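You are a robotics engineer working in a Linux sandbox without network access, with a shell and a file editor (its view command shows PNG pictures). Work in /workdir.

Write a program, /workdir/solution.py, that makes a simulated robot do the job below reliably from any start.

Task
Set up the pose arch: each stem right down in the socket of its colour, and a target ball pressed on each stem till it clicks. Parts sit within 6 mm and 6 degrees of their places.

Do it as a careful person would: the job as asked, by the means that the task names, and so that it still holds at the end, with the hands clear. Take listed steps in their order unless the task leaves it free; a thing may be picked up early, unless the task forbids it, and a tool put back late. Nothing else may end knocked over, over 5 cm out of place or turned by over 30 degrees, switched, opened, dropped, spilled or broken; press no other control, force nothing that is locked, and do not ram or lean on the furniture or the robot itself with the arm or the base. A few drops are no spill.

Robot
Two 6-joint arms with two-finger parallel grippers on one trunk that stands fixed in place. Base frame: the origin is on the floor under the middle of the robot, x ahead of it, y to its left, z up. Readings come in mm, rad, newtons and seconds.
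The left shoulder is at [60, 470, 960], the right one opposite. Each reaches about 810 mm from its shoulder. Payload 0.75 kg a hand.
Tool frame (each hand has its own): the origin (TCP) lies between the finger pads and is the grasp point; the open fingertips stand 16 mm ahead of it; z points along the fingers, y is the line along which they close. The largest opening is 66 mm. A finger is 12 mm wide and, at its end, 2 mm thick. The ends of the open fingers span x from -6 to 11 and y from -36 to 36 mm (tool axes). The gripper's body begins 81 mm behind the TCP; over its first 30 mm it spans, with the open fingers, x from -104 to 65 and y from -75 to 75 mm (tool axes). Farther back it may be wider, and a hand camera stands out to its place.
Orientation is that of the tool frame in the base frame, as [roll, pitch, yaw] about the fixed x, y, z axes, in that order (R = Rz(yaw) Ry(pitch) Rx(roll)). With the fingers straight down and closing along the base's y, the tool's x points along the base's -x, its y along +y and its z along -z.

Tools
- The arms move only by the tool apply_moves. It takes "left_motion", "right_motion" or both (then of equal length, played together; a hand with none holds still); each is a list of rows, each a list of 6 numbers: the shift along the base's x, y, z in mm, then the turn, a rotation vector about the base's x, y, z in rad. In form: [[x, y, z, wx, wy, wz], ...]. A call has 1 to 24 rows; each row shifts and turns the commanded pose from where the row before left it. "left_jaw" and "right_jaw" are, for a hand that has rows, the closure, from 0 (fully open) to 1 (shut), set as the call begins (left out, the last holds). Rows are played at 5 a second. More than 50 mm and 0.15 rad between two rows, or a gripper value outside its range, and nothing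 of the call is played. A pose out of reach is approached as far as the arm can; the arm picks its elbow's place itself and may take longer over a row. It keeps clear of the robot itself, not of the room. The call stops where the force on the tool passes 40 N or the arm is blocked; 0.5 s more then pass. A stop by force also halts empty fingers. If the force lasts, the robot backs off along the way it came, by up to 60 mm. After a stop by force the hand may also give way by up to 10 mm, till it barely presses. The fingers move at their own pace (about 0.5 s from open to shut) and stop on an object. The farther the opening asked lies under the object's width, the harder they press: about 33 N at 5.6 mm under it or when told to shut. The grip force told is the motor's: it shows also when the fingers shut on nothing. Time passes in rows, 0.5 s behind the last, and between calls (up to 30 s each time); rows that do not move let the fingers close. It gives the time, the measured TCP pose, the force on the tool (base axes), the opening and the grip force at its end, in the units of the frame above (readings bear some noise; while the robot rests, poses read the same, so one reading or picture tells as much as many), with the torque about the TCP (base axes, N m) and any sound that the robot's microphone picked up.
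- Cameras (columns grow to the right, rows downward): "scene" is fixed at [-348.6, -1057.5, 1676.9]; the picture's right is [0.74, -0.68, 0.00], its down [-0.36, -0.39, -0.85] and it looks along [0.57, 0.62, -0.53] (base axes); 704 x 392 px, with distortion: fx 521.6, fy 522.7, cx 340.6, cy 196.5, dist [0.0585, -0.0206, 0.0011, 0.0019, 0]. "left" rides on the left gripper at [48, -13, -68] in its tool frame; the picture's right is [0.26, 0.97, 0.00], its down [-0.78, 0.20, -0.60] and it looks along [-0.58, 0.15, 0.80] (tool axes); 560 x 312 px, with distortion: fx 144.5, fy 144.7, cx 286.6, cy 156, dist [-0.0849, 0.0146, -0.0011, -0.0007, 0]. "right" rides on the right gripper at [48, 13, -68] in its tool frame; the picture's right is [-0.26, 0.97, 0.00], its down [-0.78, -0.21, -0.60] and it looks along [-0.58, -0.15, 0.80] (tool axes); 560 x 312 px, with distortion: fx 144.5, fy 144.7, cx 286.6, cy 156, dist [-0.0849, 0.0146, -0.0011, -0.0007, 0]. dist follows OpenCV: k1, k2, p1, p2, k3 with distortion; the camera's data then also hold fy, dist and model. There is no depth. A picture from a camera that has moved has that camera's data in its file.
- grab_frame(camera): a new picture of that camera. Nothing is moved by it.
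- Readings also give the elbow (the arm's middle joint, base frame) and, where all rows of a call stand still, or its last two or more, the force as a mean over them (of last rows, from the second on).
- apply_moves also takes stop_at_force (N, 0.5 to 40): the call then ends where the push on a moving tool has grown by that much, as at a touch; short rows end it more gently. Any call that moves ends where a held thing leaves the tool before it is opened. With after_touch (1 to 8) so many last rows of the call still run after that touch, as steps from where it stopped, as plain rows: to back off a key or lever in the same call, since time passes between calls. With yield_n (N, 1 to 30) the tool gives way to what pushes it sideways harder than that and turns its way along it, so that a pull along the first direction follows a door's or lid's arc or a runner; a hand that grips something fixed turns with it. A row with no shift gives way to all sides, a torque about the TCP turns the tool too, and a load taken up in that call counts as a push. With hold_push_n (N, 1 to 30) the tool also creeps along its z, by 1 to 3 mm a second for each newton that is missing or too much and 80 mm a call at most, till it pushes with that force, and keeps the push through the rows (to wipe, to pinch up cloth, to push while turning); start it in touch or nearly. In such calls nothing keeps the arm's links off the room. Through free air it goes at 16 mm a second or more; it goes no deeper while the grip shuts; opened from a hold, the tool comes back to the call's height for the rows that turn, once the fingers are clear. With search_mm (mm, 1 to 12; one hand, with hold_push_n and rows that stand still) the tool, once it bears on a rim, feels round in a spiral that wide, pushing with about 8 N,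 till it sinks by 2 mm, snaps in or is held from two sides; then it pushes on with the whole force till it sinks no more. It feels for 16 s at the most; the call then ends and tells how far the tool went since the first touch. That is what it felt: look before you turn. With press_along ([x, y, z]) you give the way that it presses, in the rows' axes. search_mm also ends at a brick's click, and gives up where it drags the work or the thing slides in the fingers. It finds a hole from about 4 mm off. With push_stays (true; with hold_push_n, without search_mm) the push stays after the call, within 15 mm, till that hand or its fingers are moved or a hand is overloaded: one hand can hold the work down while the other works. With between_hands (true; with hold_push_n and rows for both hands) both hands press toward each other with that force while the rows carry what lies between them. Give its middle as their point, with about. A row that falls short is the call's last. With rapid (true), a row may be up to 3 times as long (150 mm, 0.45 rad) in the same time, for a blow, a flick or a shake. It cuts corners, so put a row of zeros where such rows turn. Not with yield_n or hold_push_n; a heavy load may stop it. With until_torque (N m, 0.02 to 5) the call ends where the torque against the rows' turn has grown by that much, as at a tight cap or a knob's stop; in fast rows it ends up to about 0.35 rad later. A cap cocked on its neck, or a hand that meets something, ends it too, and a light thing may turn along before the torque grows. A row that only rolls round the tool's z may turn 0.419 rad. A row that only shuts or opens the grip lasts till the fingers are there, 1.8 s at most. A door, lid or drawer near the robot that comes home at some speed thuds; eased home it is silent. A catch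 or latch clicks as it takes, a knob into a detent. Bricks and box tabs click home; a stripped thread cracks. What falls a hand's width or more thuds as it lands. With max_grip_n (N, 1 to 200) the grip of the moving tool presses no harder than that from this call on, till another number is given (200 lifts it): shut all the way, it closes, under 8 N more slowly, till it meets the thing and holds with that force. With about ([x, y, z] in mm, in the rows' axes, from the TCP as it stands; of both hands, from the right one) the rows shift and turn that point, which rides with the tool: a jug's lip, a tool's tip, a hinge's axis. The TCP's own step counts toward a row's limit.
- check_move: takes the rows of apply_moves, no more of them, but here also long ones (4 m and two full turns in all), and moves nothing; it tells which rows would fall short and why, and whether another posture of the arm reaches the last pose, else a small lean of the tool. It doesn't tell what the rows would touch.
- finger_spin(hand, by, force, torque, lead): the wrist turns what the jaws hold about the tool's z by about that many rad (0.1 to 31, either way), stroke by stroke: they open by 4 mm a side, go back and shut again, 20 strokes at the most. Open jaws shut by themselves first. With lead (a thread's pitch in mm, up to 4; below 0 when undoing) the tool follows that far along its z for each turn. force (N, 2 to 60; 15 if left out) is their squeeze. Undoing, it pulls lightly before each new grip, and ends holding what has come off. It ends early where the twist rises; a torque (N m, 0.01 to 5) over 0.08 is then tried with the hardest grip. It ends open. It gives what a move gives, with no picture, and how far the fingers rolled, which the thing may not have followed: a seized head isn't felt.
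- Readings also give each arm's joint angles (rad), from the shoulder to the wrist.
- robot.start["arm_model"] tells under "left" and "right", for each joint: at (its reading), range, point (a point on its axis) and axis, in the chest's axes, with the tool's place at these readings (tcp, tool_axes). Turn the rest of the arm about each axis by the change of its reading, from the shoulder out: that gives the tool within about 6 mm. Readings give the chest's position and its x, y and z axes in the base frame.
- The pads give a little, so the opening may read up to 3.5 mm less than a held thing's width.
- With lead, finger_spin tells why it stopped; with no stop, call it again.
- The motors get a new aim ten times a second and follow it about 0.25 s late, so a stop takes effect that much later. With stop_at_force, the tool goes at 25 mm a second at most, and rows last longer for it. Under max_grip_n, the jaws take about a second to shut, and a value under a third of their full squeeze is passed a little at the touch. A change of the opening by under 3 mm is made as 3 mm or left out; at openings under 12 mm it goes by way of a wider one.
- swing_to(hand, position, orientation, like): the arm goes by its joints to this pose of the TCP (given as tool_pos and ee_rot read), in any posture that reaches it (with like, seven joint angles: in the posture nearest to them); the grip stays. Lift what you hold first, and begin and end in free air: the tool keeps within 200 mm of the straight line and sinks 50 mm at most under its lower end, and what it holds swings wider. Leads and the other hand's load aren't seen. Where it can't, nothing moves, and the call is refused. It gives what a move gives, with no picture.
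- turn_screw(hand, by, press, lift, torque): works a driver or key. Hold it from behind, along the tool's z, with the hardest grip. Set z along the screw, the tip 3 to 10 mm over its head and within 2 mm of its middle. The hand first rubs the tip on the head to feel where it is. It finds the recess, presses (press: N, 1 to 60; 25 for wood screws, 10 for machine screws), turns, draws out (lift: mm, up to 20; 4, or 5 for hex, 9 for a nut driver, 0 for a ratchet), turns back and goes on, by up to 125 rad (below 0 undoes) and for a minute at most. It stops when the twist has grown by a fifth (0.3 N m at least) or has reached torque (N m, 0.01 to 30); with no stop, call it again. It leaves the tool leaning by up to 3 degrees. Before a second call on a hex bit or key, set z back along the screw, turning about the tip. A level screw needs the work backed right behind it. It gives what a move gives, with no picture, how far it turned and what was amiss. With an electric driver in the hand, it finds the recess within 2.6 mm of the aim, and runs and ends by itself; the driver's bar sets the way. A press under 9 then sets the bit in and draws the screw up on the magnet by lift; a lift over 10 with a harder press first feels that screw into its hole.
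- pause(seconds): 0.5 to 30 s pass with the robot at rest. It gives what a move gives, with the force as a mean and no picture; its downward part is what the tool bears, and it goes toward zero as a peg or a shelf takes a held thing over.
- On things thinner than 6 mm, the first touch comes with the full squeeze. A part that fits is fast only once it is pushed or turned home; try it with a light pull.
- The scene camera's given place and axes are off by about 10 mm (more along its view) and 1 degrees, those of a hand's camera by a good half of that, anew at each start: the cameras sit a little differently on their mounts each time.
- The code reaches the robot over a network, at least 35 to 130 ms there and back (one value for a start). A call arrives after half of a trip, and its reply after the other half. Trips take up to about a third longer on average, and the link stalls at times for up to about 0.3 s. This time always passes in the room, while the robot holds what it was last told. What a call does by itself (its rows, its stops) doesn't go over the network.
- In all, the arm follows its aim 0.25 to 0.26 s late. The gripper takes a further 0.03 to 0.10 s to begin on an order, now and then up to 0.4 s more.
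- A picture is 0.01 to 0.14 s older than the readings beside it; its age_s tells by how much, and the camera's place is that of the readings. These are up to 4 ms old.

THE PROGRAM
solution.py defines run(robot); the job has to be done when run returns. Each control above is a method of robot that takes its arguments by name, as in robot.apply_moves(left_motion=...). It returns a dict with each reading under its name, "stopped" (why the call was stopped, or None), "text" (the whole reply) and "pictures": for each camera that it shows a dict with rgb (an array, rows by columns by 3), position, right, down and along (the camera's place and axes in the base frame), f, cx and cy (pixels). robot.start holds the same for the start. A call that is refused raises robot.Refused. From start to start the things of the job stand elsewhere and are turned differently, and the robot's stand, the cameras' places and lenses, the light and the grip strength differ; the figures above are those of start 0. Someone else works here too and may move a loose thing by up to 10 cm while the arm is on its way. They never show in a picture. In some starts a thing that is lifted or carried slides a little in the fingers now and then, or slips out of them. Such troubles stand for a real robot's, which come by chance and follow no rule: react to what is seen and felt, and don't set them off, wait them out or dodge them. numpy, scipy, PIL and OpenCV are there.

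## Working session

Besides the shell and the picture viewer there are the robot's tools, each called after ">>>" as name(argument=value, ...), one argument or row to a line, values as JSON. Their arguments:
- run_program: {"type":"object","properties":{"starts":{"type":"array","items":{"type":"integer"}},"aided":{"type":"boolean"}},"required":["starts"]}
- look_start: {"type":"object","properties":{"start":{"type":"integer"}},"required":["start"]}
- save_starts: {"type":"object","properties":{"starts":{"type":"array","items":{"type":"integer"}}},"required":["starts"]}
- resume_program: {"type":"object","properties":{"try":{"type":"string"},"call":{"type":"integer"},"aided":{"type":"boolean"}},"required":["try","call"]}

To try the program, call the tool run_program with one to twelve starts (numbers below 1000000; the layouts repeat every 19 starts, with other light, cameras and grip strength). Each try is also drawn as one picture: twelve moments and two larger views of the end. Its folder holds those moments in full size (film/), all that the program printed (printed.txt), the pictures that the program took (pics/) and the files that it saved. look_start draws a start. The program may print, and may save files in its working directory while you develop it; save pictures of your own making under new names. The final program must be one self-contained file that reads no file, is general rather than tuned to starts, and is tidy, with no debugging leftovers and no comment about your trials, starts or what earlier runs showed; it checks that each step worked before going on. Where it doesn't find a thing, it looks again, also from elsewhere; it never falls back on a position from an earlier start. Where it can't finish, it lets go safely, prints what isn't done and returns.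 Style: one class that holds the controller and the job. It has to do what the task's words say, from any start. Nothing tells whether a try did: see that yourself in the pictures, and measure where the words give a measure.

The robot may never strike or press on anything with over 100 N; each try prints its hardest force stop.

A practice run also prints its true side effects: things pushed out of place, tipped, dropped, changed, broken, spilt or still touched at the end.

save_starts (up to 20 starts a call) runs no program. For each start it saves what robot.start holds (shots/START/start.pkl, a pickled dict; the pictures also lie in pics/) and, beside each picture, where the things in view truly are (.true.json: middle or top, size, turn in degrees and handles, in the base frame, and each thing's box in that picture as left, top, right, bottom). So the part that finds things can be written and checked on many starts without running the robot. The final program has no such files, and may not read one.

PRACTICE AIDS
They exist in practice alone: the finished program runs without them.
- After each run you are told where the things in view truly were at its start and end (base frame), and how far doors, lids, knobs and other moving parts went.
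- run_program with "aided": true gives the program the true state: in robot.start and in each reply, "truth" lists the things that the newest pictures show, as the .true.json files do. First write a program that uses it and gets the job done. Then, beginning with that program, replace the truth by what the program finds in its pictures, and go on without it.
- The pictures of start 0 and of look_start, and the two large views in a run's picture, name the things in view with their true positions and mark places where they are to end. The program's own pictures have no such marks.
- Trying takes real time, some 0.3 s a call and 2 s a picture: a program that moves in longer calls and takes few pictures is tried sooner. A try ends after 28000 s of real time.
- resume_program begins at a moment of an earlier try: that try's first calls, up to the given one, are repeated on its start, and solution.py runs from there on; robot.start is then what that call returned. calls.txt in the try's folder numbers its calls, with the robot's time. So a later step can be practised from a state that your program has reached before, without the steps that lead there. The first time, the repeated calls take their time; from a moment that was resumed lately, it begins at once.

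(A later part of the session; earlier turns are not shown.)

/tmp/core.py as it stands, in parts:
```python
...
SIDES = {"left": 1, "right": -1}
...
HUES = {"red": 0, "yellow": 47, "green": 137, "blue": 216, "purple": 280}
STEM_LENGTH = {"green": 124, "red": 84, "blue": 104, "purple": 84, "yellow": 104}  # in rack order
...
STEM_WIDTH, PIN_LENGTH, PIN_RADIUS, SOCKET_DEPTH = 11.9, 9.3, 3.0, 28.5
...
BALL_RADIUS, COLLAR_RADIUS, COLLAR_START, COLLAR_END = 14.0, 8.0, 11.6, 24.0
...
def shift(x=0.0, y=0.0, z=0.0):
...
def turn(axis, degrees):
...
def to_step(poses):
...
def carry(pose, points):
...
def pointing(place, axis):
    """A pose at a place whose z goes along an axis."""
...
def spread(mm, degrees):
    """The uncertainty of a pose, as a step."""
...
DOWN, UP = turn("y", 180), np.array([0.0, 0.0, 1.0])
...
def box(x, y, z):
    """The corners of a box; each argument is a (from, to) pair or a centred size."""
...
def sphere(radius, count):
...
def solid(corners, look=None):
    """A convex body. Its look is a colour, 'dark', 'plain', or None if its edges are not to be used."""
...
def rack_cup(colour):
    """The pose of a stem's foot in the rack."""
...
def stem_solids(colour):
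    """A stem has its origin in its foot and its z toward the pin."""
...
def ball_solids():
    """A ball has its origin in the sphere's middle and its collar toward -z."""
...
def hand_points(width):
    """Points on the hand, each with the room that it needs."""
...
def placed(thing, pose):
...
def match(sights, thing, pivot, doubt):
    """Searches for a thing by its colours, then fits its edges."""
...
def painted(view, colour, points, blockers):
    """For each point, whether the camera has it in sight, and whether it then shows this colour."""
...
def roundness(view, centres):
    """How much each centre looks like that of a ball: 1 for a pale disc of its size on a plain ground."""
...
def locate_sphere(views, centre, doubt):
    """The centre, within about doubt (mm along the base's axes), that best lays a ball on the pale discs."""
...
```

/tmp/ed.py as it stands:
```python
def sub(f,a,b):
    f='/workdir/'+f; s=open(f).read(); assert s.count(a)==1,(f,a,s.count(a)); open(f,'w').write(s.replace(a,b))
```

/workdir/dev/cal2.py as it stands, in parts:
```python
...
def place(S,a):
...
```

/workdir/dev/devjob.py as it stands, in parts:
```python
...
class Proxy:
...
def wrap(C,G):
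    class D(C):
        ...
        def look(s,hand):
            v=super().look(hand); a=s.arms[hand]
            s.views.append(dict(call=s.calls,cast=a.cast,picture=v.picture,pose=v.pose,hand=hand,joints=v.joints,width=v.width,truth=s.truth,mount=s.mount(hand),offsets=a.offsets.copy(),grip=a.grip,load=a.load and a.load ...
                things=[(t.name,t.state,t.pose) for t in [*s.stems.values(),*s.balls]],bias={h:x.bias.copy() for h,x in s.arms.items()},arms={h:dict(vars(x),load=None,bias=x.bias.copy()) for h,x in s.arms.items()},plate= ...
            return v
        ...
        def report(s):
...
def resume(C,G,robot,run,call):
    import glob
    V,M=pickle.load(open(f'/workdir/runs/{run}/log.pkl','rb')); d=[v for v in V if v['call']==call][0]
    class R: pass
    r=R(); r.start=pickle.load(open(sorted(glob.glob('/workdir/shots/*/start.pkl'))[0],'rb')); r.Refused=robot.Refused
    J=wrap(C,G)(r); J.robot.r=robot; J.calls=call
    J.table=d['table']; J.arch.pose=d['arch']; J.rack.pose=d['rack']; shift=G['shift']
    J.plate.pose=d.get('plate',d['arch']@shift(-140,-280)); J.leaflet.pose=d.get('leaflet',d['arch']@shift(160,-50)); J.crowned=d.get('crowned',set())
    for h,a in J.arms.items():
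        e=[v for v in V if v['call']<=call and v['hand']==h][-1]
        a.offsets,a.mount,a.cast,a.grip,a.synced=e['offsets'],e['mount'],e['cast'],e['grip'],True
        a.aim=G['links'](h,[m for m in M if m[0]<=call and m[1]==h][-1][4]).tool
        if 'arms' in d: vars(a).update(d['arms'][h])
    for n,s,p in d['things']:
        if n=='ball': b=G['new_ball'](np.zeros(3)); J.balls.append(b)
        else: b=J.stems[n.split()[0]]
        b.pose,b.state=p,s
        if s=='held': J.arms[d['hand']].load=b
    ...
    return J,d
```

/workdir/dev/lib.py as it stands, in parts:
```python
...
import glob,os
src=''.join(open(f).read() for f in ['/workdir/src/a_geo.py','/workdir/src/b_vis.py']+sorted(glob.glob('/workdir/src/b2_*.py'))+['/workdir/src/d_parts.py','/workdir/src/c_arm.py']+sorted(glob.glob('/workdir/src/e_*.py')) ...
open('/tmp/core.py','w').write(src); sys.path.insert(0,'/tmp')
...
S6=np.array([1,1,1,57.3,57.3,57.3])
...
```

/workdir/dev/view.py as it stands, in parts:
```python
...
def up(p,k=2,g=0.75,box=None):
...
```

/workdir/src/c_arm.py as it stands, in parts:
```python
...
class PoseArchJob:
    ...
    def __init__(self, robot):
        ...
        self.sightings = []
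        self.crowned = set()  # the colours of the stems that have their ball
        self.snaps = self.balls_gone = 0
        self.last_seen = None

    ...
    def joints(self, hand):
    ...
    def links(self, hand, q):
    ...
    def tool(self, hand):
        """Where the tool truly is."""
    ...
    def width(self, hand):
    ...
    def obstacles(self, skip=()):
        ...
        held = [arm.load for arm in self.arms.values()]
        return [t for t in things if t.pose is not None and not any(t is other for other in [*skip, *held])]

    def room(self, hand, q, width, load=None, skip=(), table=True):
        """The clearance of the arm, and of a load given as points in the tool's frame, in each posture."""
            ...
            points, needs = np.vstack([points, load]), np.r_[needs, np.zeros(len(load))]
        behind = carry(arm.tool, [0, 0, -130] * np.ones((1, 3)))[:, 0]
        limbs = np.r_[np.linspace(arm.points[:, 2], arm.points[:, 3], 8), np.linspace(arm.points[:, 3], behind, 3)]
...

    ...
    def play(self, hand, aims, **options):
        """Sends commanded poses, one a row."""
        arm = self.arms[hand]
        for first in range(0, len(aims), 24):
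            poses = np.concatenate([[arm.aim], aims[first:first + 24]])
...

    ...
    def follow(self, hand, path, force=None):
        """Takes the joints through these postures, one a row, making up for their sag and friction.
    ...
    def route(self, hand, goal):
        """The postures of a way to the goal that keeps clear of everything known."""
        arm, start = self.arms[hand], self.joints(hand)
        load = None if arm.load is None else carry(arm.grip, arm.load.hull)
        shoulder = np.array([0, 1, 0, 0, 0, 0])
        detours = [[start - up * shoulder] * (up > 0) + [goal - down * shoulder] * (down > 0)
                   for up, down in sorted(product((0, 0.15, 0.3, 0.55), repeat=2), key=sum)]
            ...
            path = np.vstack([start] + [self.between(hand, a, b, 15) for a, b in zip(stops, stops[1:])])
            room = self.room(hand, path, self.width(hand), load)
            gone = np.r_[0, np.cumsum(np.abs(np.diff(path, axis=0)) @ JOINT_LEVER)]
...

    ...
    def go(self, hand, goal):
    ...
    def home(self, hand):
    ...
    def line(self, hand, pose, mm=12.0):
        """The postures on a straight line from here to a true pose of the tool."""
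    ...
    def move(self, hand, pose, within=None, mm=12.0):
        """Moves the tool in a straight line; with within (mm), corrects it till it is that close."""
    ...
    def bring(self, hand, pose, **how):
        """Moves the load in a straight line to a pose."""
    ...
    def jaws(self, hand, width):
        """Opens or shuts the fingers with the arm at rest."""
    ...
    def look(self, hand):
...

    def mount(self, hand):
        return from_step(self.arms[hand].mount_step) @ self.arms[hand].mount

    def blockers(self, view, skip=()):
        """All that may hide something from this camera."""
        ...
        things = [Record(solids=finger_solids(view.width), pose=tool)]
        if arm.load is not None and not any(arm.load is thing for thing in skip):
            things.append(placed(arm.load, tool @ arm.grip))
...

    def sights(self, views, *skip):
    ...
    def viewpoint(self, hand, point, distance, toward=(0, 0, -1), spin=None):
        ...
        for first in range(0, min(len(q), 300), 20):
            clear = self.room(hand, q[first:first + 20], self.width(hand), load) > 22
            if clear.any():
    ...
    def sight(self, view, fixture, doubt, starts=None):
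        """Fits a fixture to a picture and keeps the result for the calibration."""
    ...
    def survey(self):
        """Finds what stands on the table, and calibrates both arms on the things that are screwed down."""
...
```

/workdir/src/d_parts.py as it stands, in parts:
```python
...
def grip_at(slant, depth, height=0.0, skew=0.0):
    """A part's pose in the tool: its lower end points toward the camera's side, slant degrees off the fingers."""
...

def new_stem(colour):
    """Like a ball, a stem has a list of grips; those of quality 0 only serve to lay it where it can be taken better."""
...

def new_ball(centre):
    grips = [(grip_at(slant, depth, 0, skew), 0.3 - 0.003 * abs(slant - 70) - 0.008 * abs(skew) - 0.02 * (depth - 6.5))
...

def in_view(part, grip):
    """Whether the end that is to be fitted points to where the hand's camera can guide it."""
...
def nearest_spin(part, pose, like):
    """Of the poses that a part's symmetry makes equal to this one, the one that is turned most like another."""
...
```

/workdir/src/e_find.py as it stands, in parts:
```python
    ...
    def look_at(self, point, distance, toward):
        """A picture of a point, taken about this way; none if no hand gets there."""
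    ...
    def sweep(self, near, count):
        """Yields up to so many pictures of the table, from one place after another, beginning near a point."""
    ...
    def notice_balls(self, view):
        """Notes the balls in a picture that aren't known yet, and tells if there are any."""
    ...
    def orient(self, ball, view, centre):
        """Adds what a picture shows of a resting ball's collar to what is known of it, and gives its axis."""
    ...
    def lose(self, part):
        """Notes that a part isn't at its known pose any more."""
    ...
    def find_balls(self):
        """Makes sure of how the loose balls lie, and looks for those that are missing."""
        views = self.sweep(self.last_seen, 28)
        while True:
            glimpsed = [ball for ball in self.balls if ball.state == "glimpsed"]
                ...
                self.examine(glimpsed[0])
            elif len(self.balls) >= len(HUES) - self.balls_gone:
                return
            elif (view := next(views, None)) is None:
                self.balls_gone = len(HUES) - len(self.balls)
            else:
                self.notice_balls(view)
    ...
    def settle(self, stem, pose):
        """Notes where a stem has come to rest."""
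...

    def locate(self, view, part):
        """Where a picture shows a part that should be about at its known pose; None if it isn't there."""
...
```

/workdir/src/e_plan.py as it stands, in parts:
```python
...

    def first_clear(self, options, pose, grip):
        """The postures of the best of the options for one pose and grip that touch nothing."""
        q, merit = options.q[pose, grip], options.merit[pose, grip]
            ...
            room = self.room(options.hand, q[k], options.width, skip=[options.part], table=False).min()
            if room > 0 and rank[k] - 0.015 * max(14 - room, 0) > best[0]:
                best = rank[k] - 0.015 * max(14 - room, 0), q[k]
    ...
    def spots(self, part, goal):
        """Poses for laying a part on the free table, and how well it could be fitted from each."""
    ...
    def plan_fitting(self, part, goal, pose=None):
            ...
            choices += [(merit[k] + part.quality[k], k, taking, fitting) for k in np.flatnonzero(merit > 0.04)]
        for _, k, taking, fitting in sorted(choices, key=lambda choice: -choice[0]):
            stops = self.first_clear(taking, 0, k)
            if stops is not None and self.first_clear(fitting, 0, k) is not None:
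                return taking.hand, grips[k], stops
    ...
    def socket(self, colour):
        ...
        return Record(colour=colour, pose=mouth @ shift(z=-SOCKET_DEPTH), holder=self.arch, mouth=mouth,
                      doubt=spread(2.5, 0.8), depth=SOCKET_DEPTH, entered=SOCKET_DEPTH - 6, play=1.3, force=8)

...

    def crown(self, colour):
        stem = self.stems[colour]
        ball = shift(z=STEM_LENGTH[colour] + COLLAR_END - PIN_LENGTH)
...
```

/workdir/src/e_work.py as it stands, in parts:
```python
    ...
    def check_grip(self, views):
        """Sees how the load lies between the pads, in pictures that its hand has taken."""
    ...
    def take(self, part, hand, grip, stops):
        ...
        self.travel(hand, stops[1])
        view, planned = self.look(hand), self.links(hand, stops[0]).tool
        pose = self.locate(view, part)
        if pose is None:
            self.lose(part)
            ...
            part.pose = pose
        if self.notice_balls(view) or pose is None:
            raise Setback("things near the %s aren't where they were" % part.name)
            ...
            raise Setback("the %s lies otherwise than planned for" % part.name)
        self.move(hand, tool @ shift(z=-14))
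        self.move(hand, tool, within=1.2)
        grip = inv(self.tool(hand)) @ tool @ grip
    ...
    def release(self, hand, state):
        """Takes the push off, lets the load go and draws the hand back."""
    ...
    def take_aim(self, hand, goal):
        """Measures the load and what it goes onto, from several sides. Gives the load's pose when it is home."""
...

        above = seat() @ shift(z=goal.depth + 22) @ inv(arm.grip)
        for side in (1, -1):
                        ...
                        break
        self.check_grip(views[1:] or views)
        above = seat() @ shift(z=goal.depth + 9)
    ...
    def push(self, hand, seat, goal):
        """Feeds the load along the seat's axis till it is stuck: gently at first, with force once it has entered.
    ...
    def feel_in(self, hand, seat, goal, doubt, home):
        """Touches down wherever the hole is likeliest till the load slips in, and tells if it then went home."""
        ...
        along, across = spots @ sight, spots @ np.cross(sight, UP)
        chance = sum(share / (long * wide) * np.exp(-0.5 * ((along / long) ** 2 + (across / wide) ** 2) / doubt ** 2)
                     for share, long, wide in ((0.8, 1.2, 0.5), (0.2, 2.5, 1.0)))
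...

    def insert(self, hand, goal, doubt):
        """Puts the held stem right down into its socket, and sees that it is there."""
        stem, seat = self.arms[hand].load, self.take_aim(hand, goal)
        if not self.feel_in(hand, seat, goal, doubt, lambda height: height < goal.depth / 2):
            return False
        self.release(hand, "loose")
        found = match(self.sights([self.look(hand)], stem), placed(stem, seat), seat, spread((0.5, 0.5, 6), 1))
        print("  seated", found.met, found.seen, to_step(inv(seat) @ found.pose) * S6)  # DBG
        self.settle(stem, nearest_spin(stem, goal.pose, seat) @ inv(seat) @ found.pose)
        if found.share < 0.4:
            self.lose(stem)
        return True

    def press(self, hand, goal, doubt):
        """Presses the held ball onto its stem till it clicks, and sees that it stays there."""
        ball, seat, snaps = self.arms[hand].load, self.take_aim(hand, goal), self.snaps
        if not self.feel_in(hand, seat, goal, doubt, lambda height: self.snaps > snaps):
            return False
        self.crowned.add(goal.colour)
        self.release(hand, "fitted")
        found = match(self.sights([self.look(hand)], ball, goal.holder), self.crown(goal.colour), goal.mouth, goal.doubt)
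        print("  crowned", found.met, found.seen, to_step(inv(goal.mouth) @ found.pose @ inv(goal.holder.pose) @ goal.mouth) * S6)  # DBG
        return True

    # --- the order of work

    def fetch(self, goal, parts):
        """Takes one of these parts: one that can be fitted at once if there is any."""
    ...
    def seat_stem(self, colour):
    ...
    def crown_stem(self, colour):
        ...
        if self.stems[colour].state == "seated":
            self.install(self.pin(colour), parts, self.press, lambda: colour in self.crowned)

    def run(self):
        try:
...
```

View /workdir/v/a.png

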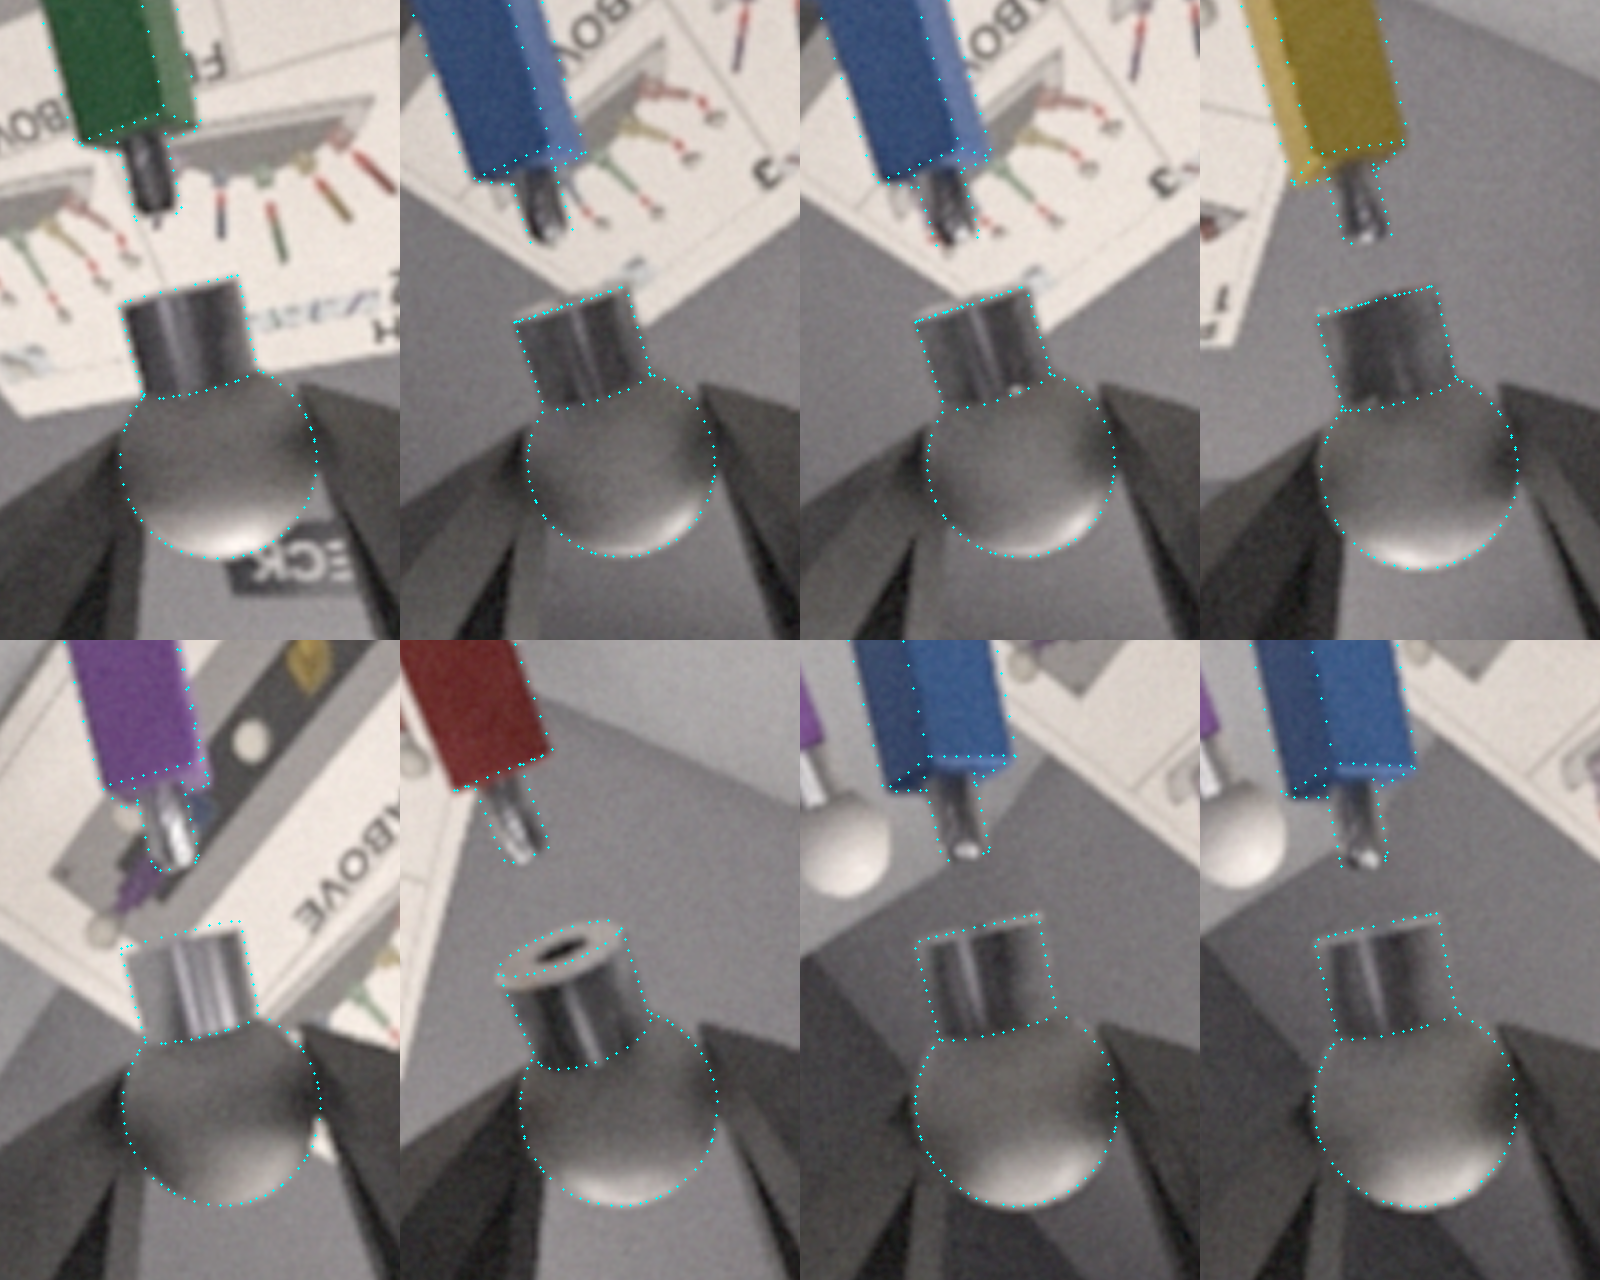

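```bash
cd /workdir; rm -rf /tmp/src_bak3; cp -r src /tmp/src_bak3; python - <<'E'
import sys,re; sys.path.insert(0,'/tmp')
from ed import sub
def between(f,a,b,new):
    f='/workdir/'+f; s=open(f).read(); i=s.index(a); j=s.index(b,i) if b else len(s); open(f,'w').write(s[:i]+new+s[j:])
# parts: a stem with its ball is one part
between('src/d_parts.py','def new_stem(colour):','def new_ball','''def new_stem(colour, crowned=False):
    """A stem, bare or with its ball on.

    Like a ball it has a list of grips; those of quality 0 only serve to lay it where it can be taken better.
    """
    length, solids = STEM_LENGTH[colour], stem_solids(colour)
    grips = [(grip_at(slant, depth, min(length - 22, 66)), 0.3 - 0.003 * abs(slant - 55) - 0.005 * (depth - 6))
             for slant in ((65, 75) if crowned else (35, 45, 57, 65, 75)) for depth in (6, 13)]
    grips += [(grip_at(slant, 13, height), 0) for slant in (60, 90, 120) for height in (22, length / 2 - 4)]
    spine = np.linspace((0, 0, 0), (0, 0, length), 12)
    hull, lying = (spine[:, None] + box(STEM_WIDTH, STEM_WIDTH, (0,))).reshape(-1, 3), turn("y", -90)
    if crowned:
        top = shift(z=length + COLLAR_END - PIN_LENGTH)
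        solids = solids[:1] + [solid(carry(top, body.corners), body.look) for body in ball_solids()]
        hull, lying = np.vstack([hull, carry(top, sphere(BALL_RADIUS, 40))]), shift(z=3) @ turn("y", -86)
    return Record(name=colour + " stem", colour=colour, crowned=crowned, solids=solids, pose=None, state="racked",
                  spine=spine, hull=hull, spins=turn("z", np.arange(0, 360, 90)), thickness=11.2, opening=32.0,
                  grips=np.array([grip for grip, _ in grips]), quality=np.array([quality for _, quality in grips]),
                  lying=shift(z=STEM_WIDTH / 2) @ lying @ shift(z=-length / 2))


''')
sub('src/c_arm.py','''        self.crowned = set()  # the colours of the stems that have their ball
''','')
between('src/c_arm.py','    def room(self','        behind =','''    def room(self, hand, q, width, skip=(), table=True):
        """The clearance of the arm and its load in each posture, from everything but the skipped things."""
        arm, load = self.links(hand, q), self.arms[hand].load
        points, needs = hand_points(width)
        if load is not None and not among(load, skip):
            points = np.vstack([points, carry(self.arms[hand].grip, load.hull)])
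            needs = np.r_[needs, np.zeros(len(load.hull))]
''')
sub('src/c_arm.py','''        return [t for t in things if t.pose is not None and not any(t is other for other in [*skip, *held])]''','''        return [thing for thing in things if thing.pose is not None and not among(thing, [*skip, *held])]''')
sub('src/c_arm.py','''not any(arm.load is thing for thing in skip)''','''not among(arm.load, skip)''')
sub('src/d_parts.py','''def in_view(''','''def among(thing, things):
    return any(thing is other for other in things)


def in_view(''')
sub('src/c_arm.py','''        arm, start = self.arms[hand], self.joints(hand)
        load = None if arm.load is None else carry(arm.grip, arm.load.hull)
        shoulder = np.array([0, 1, 0, 0, 0, 0])
''','''        start, shoulder = self.joints(hand), np.array([0, 1, 0, 0, 0, 0])
''')
sub('src/c_arm.py','self.room(hand, path, self.width(hand), load)','self.room(hand, path, self.width(hand))')
sub('src/c_arm.py','''        load = None if arm.load is None else carry(arm.grip, arm.load.hull)
        for first''','''        for first''')
sub('src/c_arm.py','''        arm = self.arms[hand]
        ahead =''','''        ahead =''')
sub('src/c_arm.py','self.width(hand), load) > 22','self.width(hand)) > 22')
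sub('src/c_arm.py','''    def mount(self, hand):''','''    def look_from_sides(self, hand, tool):
        """Pictures from either side of a pose of the tool, as far out as there is room."""
        views = []
        for side in (1, -1):
            for sideways in (32, 18):
                with suppress(Setback):
                    path = self.line(hand, tool @ shift(y=side * sideways))
                    if self.room(hand, np.array(path), self.width(hand)).min() > 4:
                        self.follow(hand, path)
                        views.append(self.look(hand))
                        break
        return views

    def mount(self, hand):''')
# finding
sub('src/e_find.py','''            elif len(self.balls) >= len(HUES) - self.balls_gone:
                return
            elif (view := next(views, None)) is None:
                self.balls_gone = len(HUES) - len(self.balls)
''','''            elif len(self.balls) >= bare - self.balls_gone:
                return
            elif (view := next(views, None)) is None:
                self.balls_gone = bare - len(self.balls)
''')
sub('src/e_find.py','''        views = self.sweep(self.last_seen, 28)
        while''','''        views, bare = self.sweep(self.last_seen, 28), sum(not stem.crowned for stem in self.stems.values())
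        while''')
between('src/e_find.py','    def locate(self',None,'''    def locate(self, views, part):
        """Where pictures show a part that should be about at its known pose; None if it isn't there."""
        if part.colour is None:
            centre = locate_sphere(views, part.pose[:3, 3], (4, 4, len(views)))
            axes = [self.orient(part, view, centre) for view in views]
            return pointing(centre, axes[-1]) if roundness(views[0], centre[None])[0] > 0.25 else None
        if part.state == "racked":
            found = self.sight(views[0], self.rack, spread(2.5, 0.8))
            pose = part.pose if found is None else found.pose @ rack_cup(part.colour)
            in_sight, shown = painted(views[0], part.colour, carry(pose, part.spine[:-2]), self.blockers(views[0], [part]))
            return pose if 2 * shown.sum() >= in_sight.sum() else None
        pivot = shift(*carry(part.pose, part.spine.mean(0)))
        found = match(self.sights(views, part), part, pivot, spread((5, 5, len(views)), (1, 1, 8)))
        print("  locate", found.met, found.seen)  # DBG
        return found.pose if found.share > 0.5 and found.count > 15 else None

    def inspect(self, stem):
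        """Looks whether a stem still stands right down in its socket."""
        socket = self.socket(stem.colour)
        views = self.look_at(carry(stem.pose, stem.spine[7]), 190, (1, 0, -0.8))
        if views:
            arch = match(self.sights(views, self.arch), self.arch, socket.mouth, spread(4, 1))
            seat = arch.pose @ inv(self.arch.pose) @ stem.pose
            found = match(self.sights(views, stem), placed(stem, seat), seat, spread((0.5, 0.5, 6), 1.5))
            print("  inspect", stem.name, arch.share, found.met, found.seen, to_step(inv(seat) @ found.pose) * S6)  # DBG
            self.settle(stem, stem.pose @ inv(seat) @ found.pose)
            if found.met[0] < 0.3 * found.seen[0]:
                self.lose(stem)
''')
# planning
between('src/e_plan.py','\n    def crown(self',None,'')
sub('src/e_plan.py','''    def first_clear(self, options, pose, grip):
        """The postures of the best of the options for one pose and grip that touch nothing."""''','''    def first_clear(self, options, pose, grip, margin=0):
        """The postures of the best of the options for one pose and grip that keep clear of everything."""''')
sub('src/e_plan.py','if room > 0 and rank','if room > margin and rank')
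sub('src/e_plan.py','''        for _, k, taking, fitting in sorted(choices, key=lambda choice: -choice[0]):
            stops = self.first_clear(taking, 0, k)
            if stops is not None and self.first_clear(fitting, 0, k) is not None:''','''        for margin, (_, k, taking, fitting) in product((8, 0), sorted(choices, key=lambda choice: -choice[0])):
            stops = self.first_clear(taking, 0, k)
            if stops is not None and self.first_clear(fitting, 0, k, margin) is not None:''')
sub('src/e_plan.py','entered=SOCKET_DEPTH - 6, play=1.3, force=8)','entered=SOCKET_DEPTH - 2, play=1.3, force=12)')
# work
sub('src/e_work.py','''        view, planned = self.look(hand), self.links(hand, stops[0]).tool
        pose = self.locate(view, part)
''','''        views, planned = [self.look(hand)], self.links(hand, stops[0]).tool
        if part.state != "racked":
            views += self.look_from_sides(hand, self.tool(hand))
        pose = self.locate(views, part)
''')
sub('src/e_work.py','if self.notice_balls(view) or pose is None:','if self.notice_balls(views[0]) or pose is None:')
sub('src/e_work.py','''        self.move(hand, tool @ shift(z=-14))
''','''        self.move(hand, tool @ shift(z=5 - self.BACK))
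        self.move(hand, tool @ shift(z=-14))
''')
between('src/e_work.py','        above = seat() @ shift(z=goal.depth + 22)','        self.check_grip(views[1:]','''        views += self.look_from_sides(hand, seat() @ shift(z=goal.depth + 22) @ inv(arm.grip))
''')
between('src/e_work.py','        chance = sum(share','    def insert','''        chance = sum(share / (long * wide) * np.exp(-0.5 * (((along + 0.5) / long) ** 2 + (across / wide) ** 2) / doubt ** 2)
                     for share, long, wide in ((0.8, 1.3, 0.5), (0.2, 2.5, 1.0)))
        hover, drift = goal.depth + 5, np.zeros(3)
        for touch in range(12):
            spot = spots.reshape(-1, 3)[np.argmax(gaussian_filter(chance, 3))]
            aim = seat @ shift(*spot - drift)
            self.bring(hand, aim @ shift(z=hover), within=1.0)
            places = self.push(hand, aim, goal)
            height = places[-1][2]
            landed = spot - drift + next(place for place in places if place[2] < max(height, goal.depth - 1.5) + 0.5) * (1, 1, 0)
            print("  PECK", goal.colour, hand, "ball" if goal.force > 20 else "stem", touch, "in" if home(height) else "miss", "spot %.2f %.2f at %.2f %.2f z %.2f" % (*[p @ w for p in (spot, landed) for w in (sight, np.cross(sight, UP))], height), "slope %.2f" % (eye[2] / (eye @ sight)), self.calls)  # DBG
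            if home(height):
                return True
            if height < goal.entered:
                self.jaws(hand, 0)
            hover, drift = max(height, goal.depth - 1) + 3.5, drift + np.clip(landed - spot, -2, 2) / (1.5 + touch)
            self.bring(hand, aim @ shift(*places[-1][:2], hover), mm=5)
            chance *= 1 - 0.85 / (1 + np.exp((norm(spots - landed, axis=2) - goal.play) / 0.2))
            if touch == 0:  # An error along the line of sight shows in the height of the rim, too.
                chance *= 0.1 + np.exp(-0.5 * (height - goal.depth - along * eye[2] / (eye @ sight)) ** 2)
        self.bring(hand, seat @ shift(z=goal.depth + 20))
        return False

''')
between('src/e_work.py','    def press(self','    # --- the order','''    def press(self, hand, goal, doubt):
        """Presses the held ball onto its stem till it clicks, and sees that it stays there."""
        ball, seat, snaps = self.arms[hand].load, self.take_aim(hand, goal), self.snaps
        if self.feel_in(hand, seat, goal, doubt, lambda height: self.snaps > snaps):
            self.release(hand, "fitted")
            self.lose(ball)
            crowned = new_stem(goal.colour, crowned=True)
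            crowned.pose, crowned.state = goal.holder.pose, "seated"
            found = match(self.sights([self.look(hand)], goal.holder), crowned, goal.mouth, goal.doubt)
            print("  crowned", found.met, found.seen, to_step(inv(goal.mouth) @ found.pose @ inv(goal.holder.pose) @ goal.mouth) * S6)  # DBG
            if found.met[1:].sum() >= 0.3 * found.seen[1:].sum():
                self.stems[goal.colour] = crowned

''')
sub('src/e_work.py','''        if not self.feel_in(hand, seat, goal, doubt, lambda height: height < goal.depth / 2):
            return False
        self.release(hand, "loose")
        found = match(self.sights([self.look(hand)], stem), placed(stem, seat), seat, spread((0.5, 0.5, 6), 1))
        print("  seated", found.met, found.seen, to_step(inv(seat) @ found.pose) * S6)  # DBG
        self.settle(stem, nearest_spin(stem, goal.pose, seat) @ inv(seat) @ found.pose)
        if found.share < 0.4:
            self.lose(stem)
        return True
''','''        if self.feel_in(hand, seat, goal, doubt, lambda height: height < goal.depth / 2):
            self.release(hand, "loose")
            found = match(self.sights([self.look(hand)], stem), placed(stem, seat), seat, spread((0.5, 0.5, 6), 1))
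            print("  seated", found.met, found.seen, to_step(inv(seat) @ found.pose) * S6)  # DBG
            self.settle(stem, nearest_spin(stem, goal.pose, seat) @ inv(seat) @ found.pose)
            if found.share < 0.4:
                self.lose(stem)
''')
sub('src/e_work.py','lambda: colour in self.crowned)','lambda: self.stems[colour].crowned)')
between('src/e_work.py','    def run(self',None,'''    def undone(self):
        return (["the %s isn't in its socket" % stem.name for stem in self.stems.values() if stem.state != "seated"] +
                ["the %s has no ball" % stem.name for stem in self.stems.values() if not stem.crowned])

    def run(self):
        try:
            self.survey()
            self.report()  # DBG
            for _ in range(3):
                for colour in ("green", "yellow", "red", "purple", "blue") * 2:
                    self.seat_stem(colour)
                for colour in ("green", "blue", "yellow", "purple", "red"):
                    self.crown_stem(colour)
                for colour in HUES:
                    if self.stems[colour].state == "seated":
                        with suppress(Setback):
                            self.inspect(self.stems[colour])
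                if not self.undone():
                    break
        except Setback as setback:
            print(setback)
        for hand in SIDES:
            with suppress(Setback):
                self.go(hand, self.home(hand))
        print("Not done: " + "; ".join(self.undone()) if self.undone() else "The pose arch is set up.")
''')
sub('dev/devjob.py','crowned=set(s.crowned)','crowned={c for c,x in s.stems.items() if x.crowned}')
sub('dev/devjob.py',"; J.crowned=d.get('crowned',set())","\n    for c in d.get('crowned',()): J.stems[c]=G['new_stem'](c,True)")
sub('dev/lib.py',"    for n,s,p in d['things']:","    for c in d.get('crowned',()): J.stems[c]=new_stem(c,True)\n    for n,s,p in d['things']:")
E
grep -n "crowned\b" src/*.py | grep -v z_ | cut -c1-140; ./mk.sh z_dev.py; python /tmp/t2.py | head -3
```

```text
src/d_parts.py:9:def new_stem(colour, crowned=False):
src/d_parts.py:16:             for slant in ((65, 75) if crowned else (35, 45, 57, 65, 75)) for depth in (6, 13)]
src/d_parts.py:20:    if crowned:
src/d_parts.py:24:    return Record(name=colour + " stem", colour=colour, crowned=crowned, solids=solids, pose=None, state="racked",
src/e_find.py:70:        views, bare = self.sweep(self.last_seen, 28), sum(not stem.crowned for stem in self.stems.values())
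src/e_work.py:166:            crowned = new_stem(goal.colour, crowned=True)
src/e_work.py:167:            crowned.pose, crowned.state = goal.holder.pose, "seated"
src/e_work.py:168:            found = match(self.sights([self.look(hand)], goal.holder), crowned, goal.mouth, goal.doubt)
src/e_work.py:169:            print("  crowned", found.met, found.seen, to_step(inv(goal.mouth) @ found.pose @ inv(goal.holder.pose) @ goal.
src/e_work.py:171:                self.stems[goal.colour] = crowned
src/e_work.py:235:            self.install(self.pin(colour), parts, self.press, lambda: self.stems[colour].crowned)
src/e_work.py:239:                ["the %s has no ball" % stem.name for stem in self.stems.values() if not stem.crowned])
58 green stem left mid [-175.     35.     13.95] axis [-1.  0.  0.] onward max 0.3 145 156 plan True 0.3
86 yellow stem left mid [-215.     35.     13.95] axis [0.5  0.87 0.  ] onward max 0.3 115 184 plan True 0.3
123 red stem left mid [-215.    -35.     13.95] axis [ 0.  1. -0.] onward max 0.25 119 198 plan True 0.3
```

```bash
cd /workdir && ./mk.sh z_dev.py && wc -l src/*.py solution.py && ls runs | tail -5 && cat mk.sh && cat src/z_dev.py
```

```text
   266 src/a_geo.py
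   112 src/b2_ball.py
   245 src/b_vis.py
   422 src/c_arm.py
    71 src/d_parts.py
   148 src/e_find.py
   114 src/e_plan.py
   261 src/e_work.py
     9 src/z_dev.py
    15 src/z_t1.py
    37 src/z_t2.py
    15 src/z_t3.py
    21 src/z_t4.py
    25 src/z_t5.py
    32 src/z_t6.py
    22 src/z_t7.py
    22 src/z_t8.py
    19 src/z_t9.py
  1648 solution.py
  3504 total
023_start1
024_start1
025_start1
026_start1
027_start1
#!/bin/bash
cd /workdir/src; cat a_geo.py b_vis.py $(ls b2_*.py 2>/dev/null) d_parts.py c_arm.py $(ls e_*.py 2>/dev/null) $1 > /workdir/solution.py; python -c "import ast;ast.parse(open('/workdir/solution.py').read())"

import sys,pickle,time; sys.path.insert(0,'/workdir/dev')
from devjob import wrap
S6=np.array([1,1,1,57.3,57.3,57.3])
def run(robot):
    J=wrap(PoseArchJob,globals())(robot)
    try: J.run()
    finally:
        J.save()
```

```bash
cd /workdir && cat src/e_work.py
```

```text
    # --- handling parts

    def check_grip(self, views):
        """Sees how the load lies between the pads, in pictures that its hand has taken."""
        hand = views[0].hand
        arm = self.arms[hand]
        if abs(self.width(hand) - arm.load.thickness) > 3:
            raise Setback("the %s is no longer between the pads" % arm.load.name)
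        fingers = [Record(solids=finger_solids(self.width(hand))[::2], pose=np.eye(4))]
        sights = [(Record(**{**vars(view), "pose": self.mount(hand)}), fingers) for view in views]
        found = (held_stem(sights, arm.load, arm.grip) if arm.load.colour else
                 held_ball(sights, arm.load, arm.grip, -self.tool(hand)[2, :3]))
        print("  grip %.2f" % found.share, to_step(shift(-PAD_X, 0, -8) @ found.pose @ inv(arm.grip) @ shift(PAD_X, 0, 8)) * S6, "SLID" * int(norm(to_step(inv(arm.grip) @ found.pose) * (1, 1, 1, 30, 30, 0)) > 3))  # DBG
        if found.share > 0.35:
            arm.grip = found.pose

    def take(self, part, hand, grip, stops):
        """Picks a part up, after a last look at it."""
        print("take", part.name, hand, to_step(grip) * S6, stops[0], self.calls)  # DBG
        self.jaws(hand, part.opening)
        self.travel(hand, stops[1])
        views, planned = [self.look(hand)], self.links(hand, stops[0]).tool
        if part.state != "racked":
            views += self.look_from_sides(hand, self.tool(hand))
        pose = self.locate(views, part)
        if pose is None:
            self.lose(part)
        else:
            part.pose = pose
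        if self.notice_balls(views[0]) or pose is None:
            raise Setback("things near the %s aren't where they were" % part.name)
        tool = nearest_spin(part, pose, planned @ grip) @ inv(grip)
        change = to_step(inv(planned) @ tool)
        print("  change", change * S6)  # DBG
        if norm(change[:3]) > 7 or norm(change[3:]) > 0.15:
            raise Setback("the %s lies otherwise than planned for" % part.name)
        self.move(hand, tool @ shift(z=5 - self.BACK))
        self.move(hand, tool @ shift(z=-14))
        self.move(hand, tool, within=1.2)
        grip = inv(self.tool(hand)) @ tool @ grip
        self.jaws(hand, 0)
        print("  width", self.width(hand), self.reading[hand + "_grip_force"])  # DBG
        if abs(self.width(hand) - part.thickness) > 2:
            self.jaws(hand, part.opening)
            self.move(hand, tool @ shift(z=-self.BACK))
            self.lose(part)
            raise Setback("the grip on the %s failed" % part.name)
        up, arm = way_out(part), self.arms[hand]
        arm.load, arm.grip, part.state = part, centred(part, grip), "held"
        self.move(hand, shift(*up * self.RAISE) @ tool)
        self.check_grip([self.look(hand)])

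    def release(self, hand, state):
        """Takes the push off, lets the load go and draws the hand back."""
        self.jaws(hand, 0)
        arm, tool = self.arms[hand], self.tool(hand)
        part, arm.load = arm.load, None
        part.pose, part.state = tool @ arm.grip, state
        self.jaws(hand, part.opening)
        self.move(hand, tool @ shift(z=-self.BACK))

    def lay_down(self, hand, goal):
        """Lays the load on the table, where a hand can best take it again to fit it."""
        arm = self.arms[hand]
        part, stops = arm.load, self.plan_laying(hand, goal)
        pose = self.links(hand, stops[0]).tool @ arm.grip
        print("lay", part.name, hand, to_step(inv(self.arch.pose) @ pose @ inv(part.lying)) * S6, self.calls)  # DBG
        self.travel(hand, stops[3])
        view = self.look(hand)
        self.check_grip([view])
        if self.notice_balls(view) or angle(self.carried(hand)[:3, 2], pose[:3, 2]) > 8:
            raise Setback("the %s can't be laid down as planned" % part.name)
        self.bring(hand, shift(z=12) @ pose)
        self.bring(hand, pose, within=1.2, mm=3)
        self.release(hand, "loose" if part.colour else "glimpsed")

    def take_aim(self, hand, goal):
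        """Measures the load and what it goes onto, from several sides. Gives the load's pose when it is home."""
        arm, views = self.arms[hand], [self.look(hand)]

        def seat():
            found = match(self.sights(views, goal.holder), goal.holder, goal.mouth, goal.doubt)
            print("  aim", found.met.sum(), found.seen.sum(), to_step(inv(goal.mouth) @ found.pose @ inv(goal.holder.pose) @ goal.mouth) * S6)  # DBG
            if found.share < 0.3 and len(views) > 1:
                raise Setback("the %s place isn't plain to see" % goal.colour)
            return nearest_spin(arm.load, found.pose @ inv(goal.holder.pose) @ goal.pose, self.carried(hand))

        views += self.look_from_sides(hand, seat() @ shift(z=goal.depth + 22) @ inv(arm.grip))
        self.check_grip(views[1:] or views)
        above = seat() @ shift(z=goal.depth + 9)
        self.bring(hand, above @ shift(z=10))
        self.bring(hand, above)
        views.append(self.look(hand))
        return seat()

    def push(self, hand, seat, goal):
        """Feeds the load along the seat's axis till it is stuck: gently at first, with force once it has entered.

        Gives its place in the seat's frame after each step.
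        """
        places, snaps = [(inv(seat) @ self.carried(hand))[:3, 3]], self.snaps
        step, force = 2.5, 0
        for _ in range(24):
            try:
                path = self.line(hand, seat @ shift(z=places[-1][2] - step) @ inv(self.arms[hand].grip), 2)
                self.follow(hand, path, -force * seat[:3, 2])
            except Setback as setback:
                print(setback)
                return places + [(inv(seat) @ self.carried(hand))[:3, 3]]
            places.append((inv(seat) @ self.carried(hand))[:3, 3])
            print("   push", step, force, places[-1], (seat[:3, 2] @ self.reading[hand + "_contact_force"]).round(1))  # DBG
            entered, stuck = places[-1][2] < goal.entered, places[-2][2] - places[-1][2] < 0.9
            if self.snaps > snaps or stuck and (force >= goal.force if entered else step > 4):
                break
            step, force = (np.clip(places[-1][2], 3, 10), force + 4 * stuck) if entered else (2.5 + 2 * stuck, 0)
        return places

    def feel_in(self, hand, seat, goal, doubt, home):
        """Touches down wherever the hole is likeliest till the load slips in, and tells if it then went home."""
        spots = lattice(np.arange(-9, 9.1, 0.25), np.arange(-9, 9.1, 0.25), 0)[:, :, 0]
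        # A camera tells least along its line of sight.
        eye = carry(inv(seat) @ self.tool(hand), self.mount(hand)[:3, 3]) - (0, 0, (inv(seat) @ goal.mouth)[2, 3])
        sight = unit(eye * (1, 1, 0))
        along, across = spots @ sight, spots @ np.cross(sight, UP)
        chance = sum(share / (long * wide) * np.exp(-0.5 * (((along + 0.5) / long) ** 2 + (across / wide) ** 2) / doubt ** 2)
                     for share, long, wide in ((0.8, 1.3, 0.5), (0.2, 2.5, 1.0)))
        hover, drift = goal.depth + 5, np.zeros(3)
        for touch in range(12):
            spot = spots.reshape(-1, 3)[np.argmax(gaussian_filter(chance, 3))]
            aim = seat @ shift(*spot - drift)
            self.bring(hand, aim @ shift(z=hover), within=1.0)
            places = self.push(hand, aim, goal)
            height = places[-1][2]
            landed = spot - drift + next(place for place in places if place[2] < max(height, goal.depth - 1.5) + 0.5) * (1, 1, 0)
            print("  PECK", goal.colour, hand, "ball" if goal.force > 20 else "stem", touch, "in" if home(height) else "miss", "spot %.2f %.2f at %.2f %.2f z %.2f" % (*[p @ w for p in (spot, landed) for w in (sight, np.cross(sight, UP))], height), "slope %.2f" % (eye[2] / (eye @ sight)), self.calls)  # DBG
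            if home(height):
                return True
            if height < goal.entered:
                self.jaws(hand, 0)
            hover, drift = max(height, goal.depth - 1) + 3.5, drift + np.clip(landed - spot, -2, 2) / (1.5 + touch)
            self.bring(hand, aim @ shift(*places[-1][:2], hover), mm=5)
            chance *= 1 - 0.85 / (1 + np.exp((norm(spots - landed, axis=2) - goal.play) / 0.2))
            if touch == 0:  # An error along the line of sight shows in the height of the rim, too.
                chance *= 0.1 + np.exp(-0.5 * (height - goal.depth - along * eye[2] / (eye @ sight)) ** 2)
        self.bring(hand, seat @ shift(z=goal.depth + 20))
        return False

    def insert(self, hand, goal, doubt):
        """Puts the held stem right down into its socket, and sees that it is there."""
        stem, seat = self.arms[hand].load, self.take_aim(hand, goal)
        if self.feel_in(hand, seat, goal, doubt, lambda height: height < goal.depth / 2):
            self.release(hand, "loose")
            found = match(self.sights([self.look(hand)], stem), placed(stem, seat), seat, spread((0.5, 0.5, 6), 1))
            print("  seated", found.met, found.seen, to_step(inv(seat) @ found.pose) * S6)  # DBG
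            self.settle(stem, nearest_spin(stem, goal.pose, seat) @ inv(seat) @ found.pose)
            if found.share < 0.4:
                self.lose(stem)

    def press(self, hand, goal, doubt):
        """Presses the held ball onto its stem till it clicks, and sees that it stays there."""
        ball, seat, snaps = self.arms[hand].load, self.take_aim(hand, goal), self.snaps
        if self.feel_in(hand, seat, goal, doubt, lambda height: self.snaps > snaps):
            self.release(hand, "fitted")
            self.lose(ball)
            crowned = new_stem(goal.colour, crowned=True)
            crowned.pose, crowned.state = goal.holder.pose, "seated"
            found = match(self.sights([self.look(hand)], goal.holder), crowned, goal.mouth, goal.doubt)
            print("  crowned", found.met, found.seen, to_step(inv(goal.mouth) @ found.pose @ inv(goal.holder.pose) @ goal.mouth) * S6)  # DBG
            if found.met[1:].sum() >= 0.3 * found.seen[1:].sum():
                self.stems[goal.colour] = crowned

    # --- the order of work

    def fetch(self, goal, parts):
        """Takes one of these parts: one that can be fitted at once if there is any."""
        parts = sorted(parts, key=lambda part: norm(part.pose[:3, 3] - goal.pose[:3, 3]))
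        for planner, part in product((self.plan_fitting, self.plan_relay), parts):
            plan = planner(part, goal)
            if plan is not None:
                return self.take(part, *plan)
        raise Setback("no hand can take a part for the %s place" % goal.colour)

    def loaded_hand(self):
        """The hand that holds a part, if any; a part that has slipped out is noted as lost."""
        for hand, arm in self.arms.items():
            if arm.load is not None:
                if abs(self.width(hand) - arm.load.thickness) < 3:
                    return hand
                part, arm.load = arm.load, None
                part.pose = self.carried(hand)
                self.lose(part)
        return None

    def install(self, goal, find_parts, fit_load, done):
        """Fetches and fits one part, trying again after a setback. A part that won't go in is taken anew."""
        tries = 2
        for turns_left in range(22, 0, -1):
            try:
                hand = self.loaded_hand()
                if hand is None:
                    parts = [] if done() or turns_left < 5 else find_parts()
                    if done() or not parts:
                        return
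                    tries = 0
                    self.fetch(goal, parts)
                    continue
                arm = self.arms[hand]
                stops = self.first_clear(self.fitting(hand, arm.load, arm.grip[None], goal), 0, 0)
                if stops is None or tries >= 2 or turns_left < 4 or not in_view(arm.load, arm.grip):
                    self.lay_down(hand, goal)
                else:
                    tries += 1
                    self.travel(hand, stops[3])
                    fit_load(hand, goal, 1.6 ** (tries - 1))
            except Setback as setback:
                print(setback)

    def seat_stem(self, colour):
        stem = self.stems[colour]

        def parts():
            if stem.state == "lost":
                self.find_stem(stem)
            return [stem] * (stem.state != "lost")

        self.install(self.socket(colour), parts, self.insert, lambda: stem.state == "seated")

    def crown_stem(self, colour):
        def parts():
            self.find_balls()
            return [ball for ball in self.balls if ball.state == "loose"]

        if self.stems[colour].state == "seated":
            self.install(self.pin(colour), parts, self.press, lambda: self.stems[colour].crowned)

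    def undone(self):
        return (["the %s isn't in its socket" % stem.name for stem in self.stems.values() if stem.state != "seated"] +
                ["the %s has no ball" % stem.name for stem in self.stems.values() if not stem.crowned])

    def run(self):
        try:
            self.survey()
            self.report()  # DBG
            for _ in range(3):
                for colour in ("green", "yellow", "red", "purple", "blue") * 2:
                    self.seat_stem(colour)
                for colour in ("green", "blue", "yellow", "purple", "red"):
                    self.crown_stem(colour)
                for colour in HUES:
                    if self.stems[colour].state == "seated":
                        with suppress(Setback):
                            self.inspect(self.stems[colour])
                if not self.undone():
                    break
        except Setback as setback:
            print(setback)
        for hand in SIDES:
            with suppress(Setback):
                self.go(hand, self.home(hand))
        print("Not done: " + "; ".join(self.undone()) if self.undone() else "The pose arch is set up.")
```

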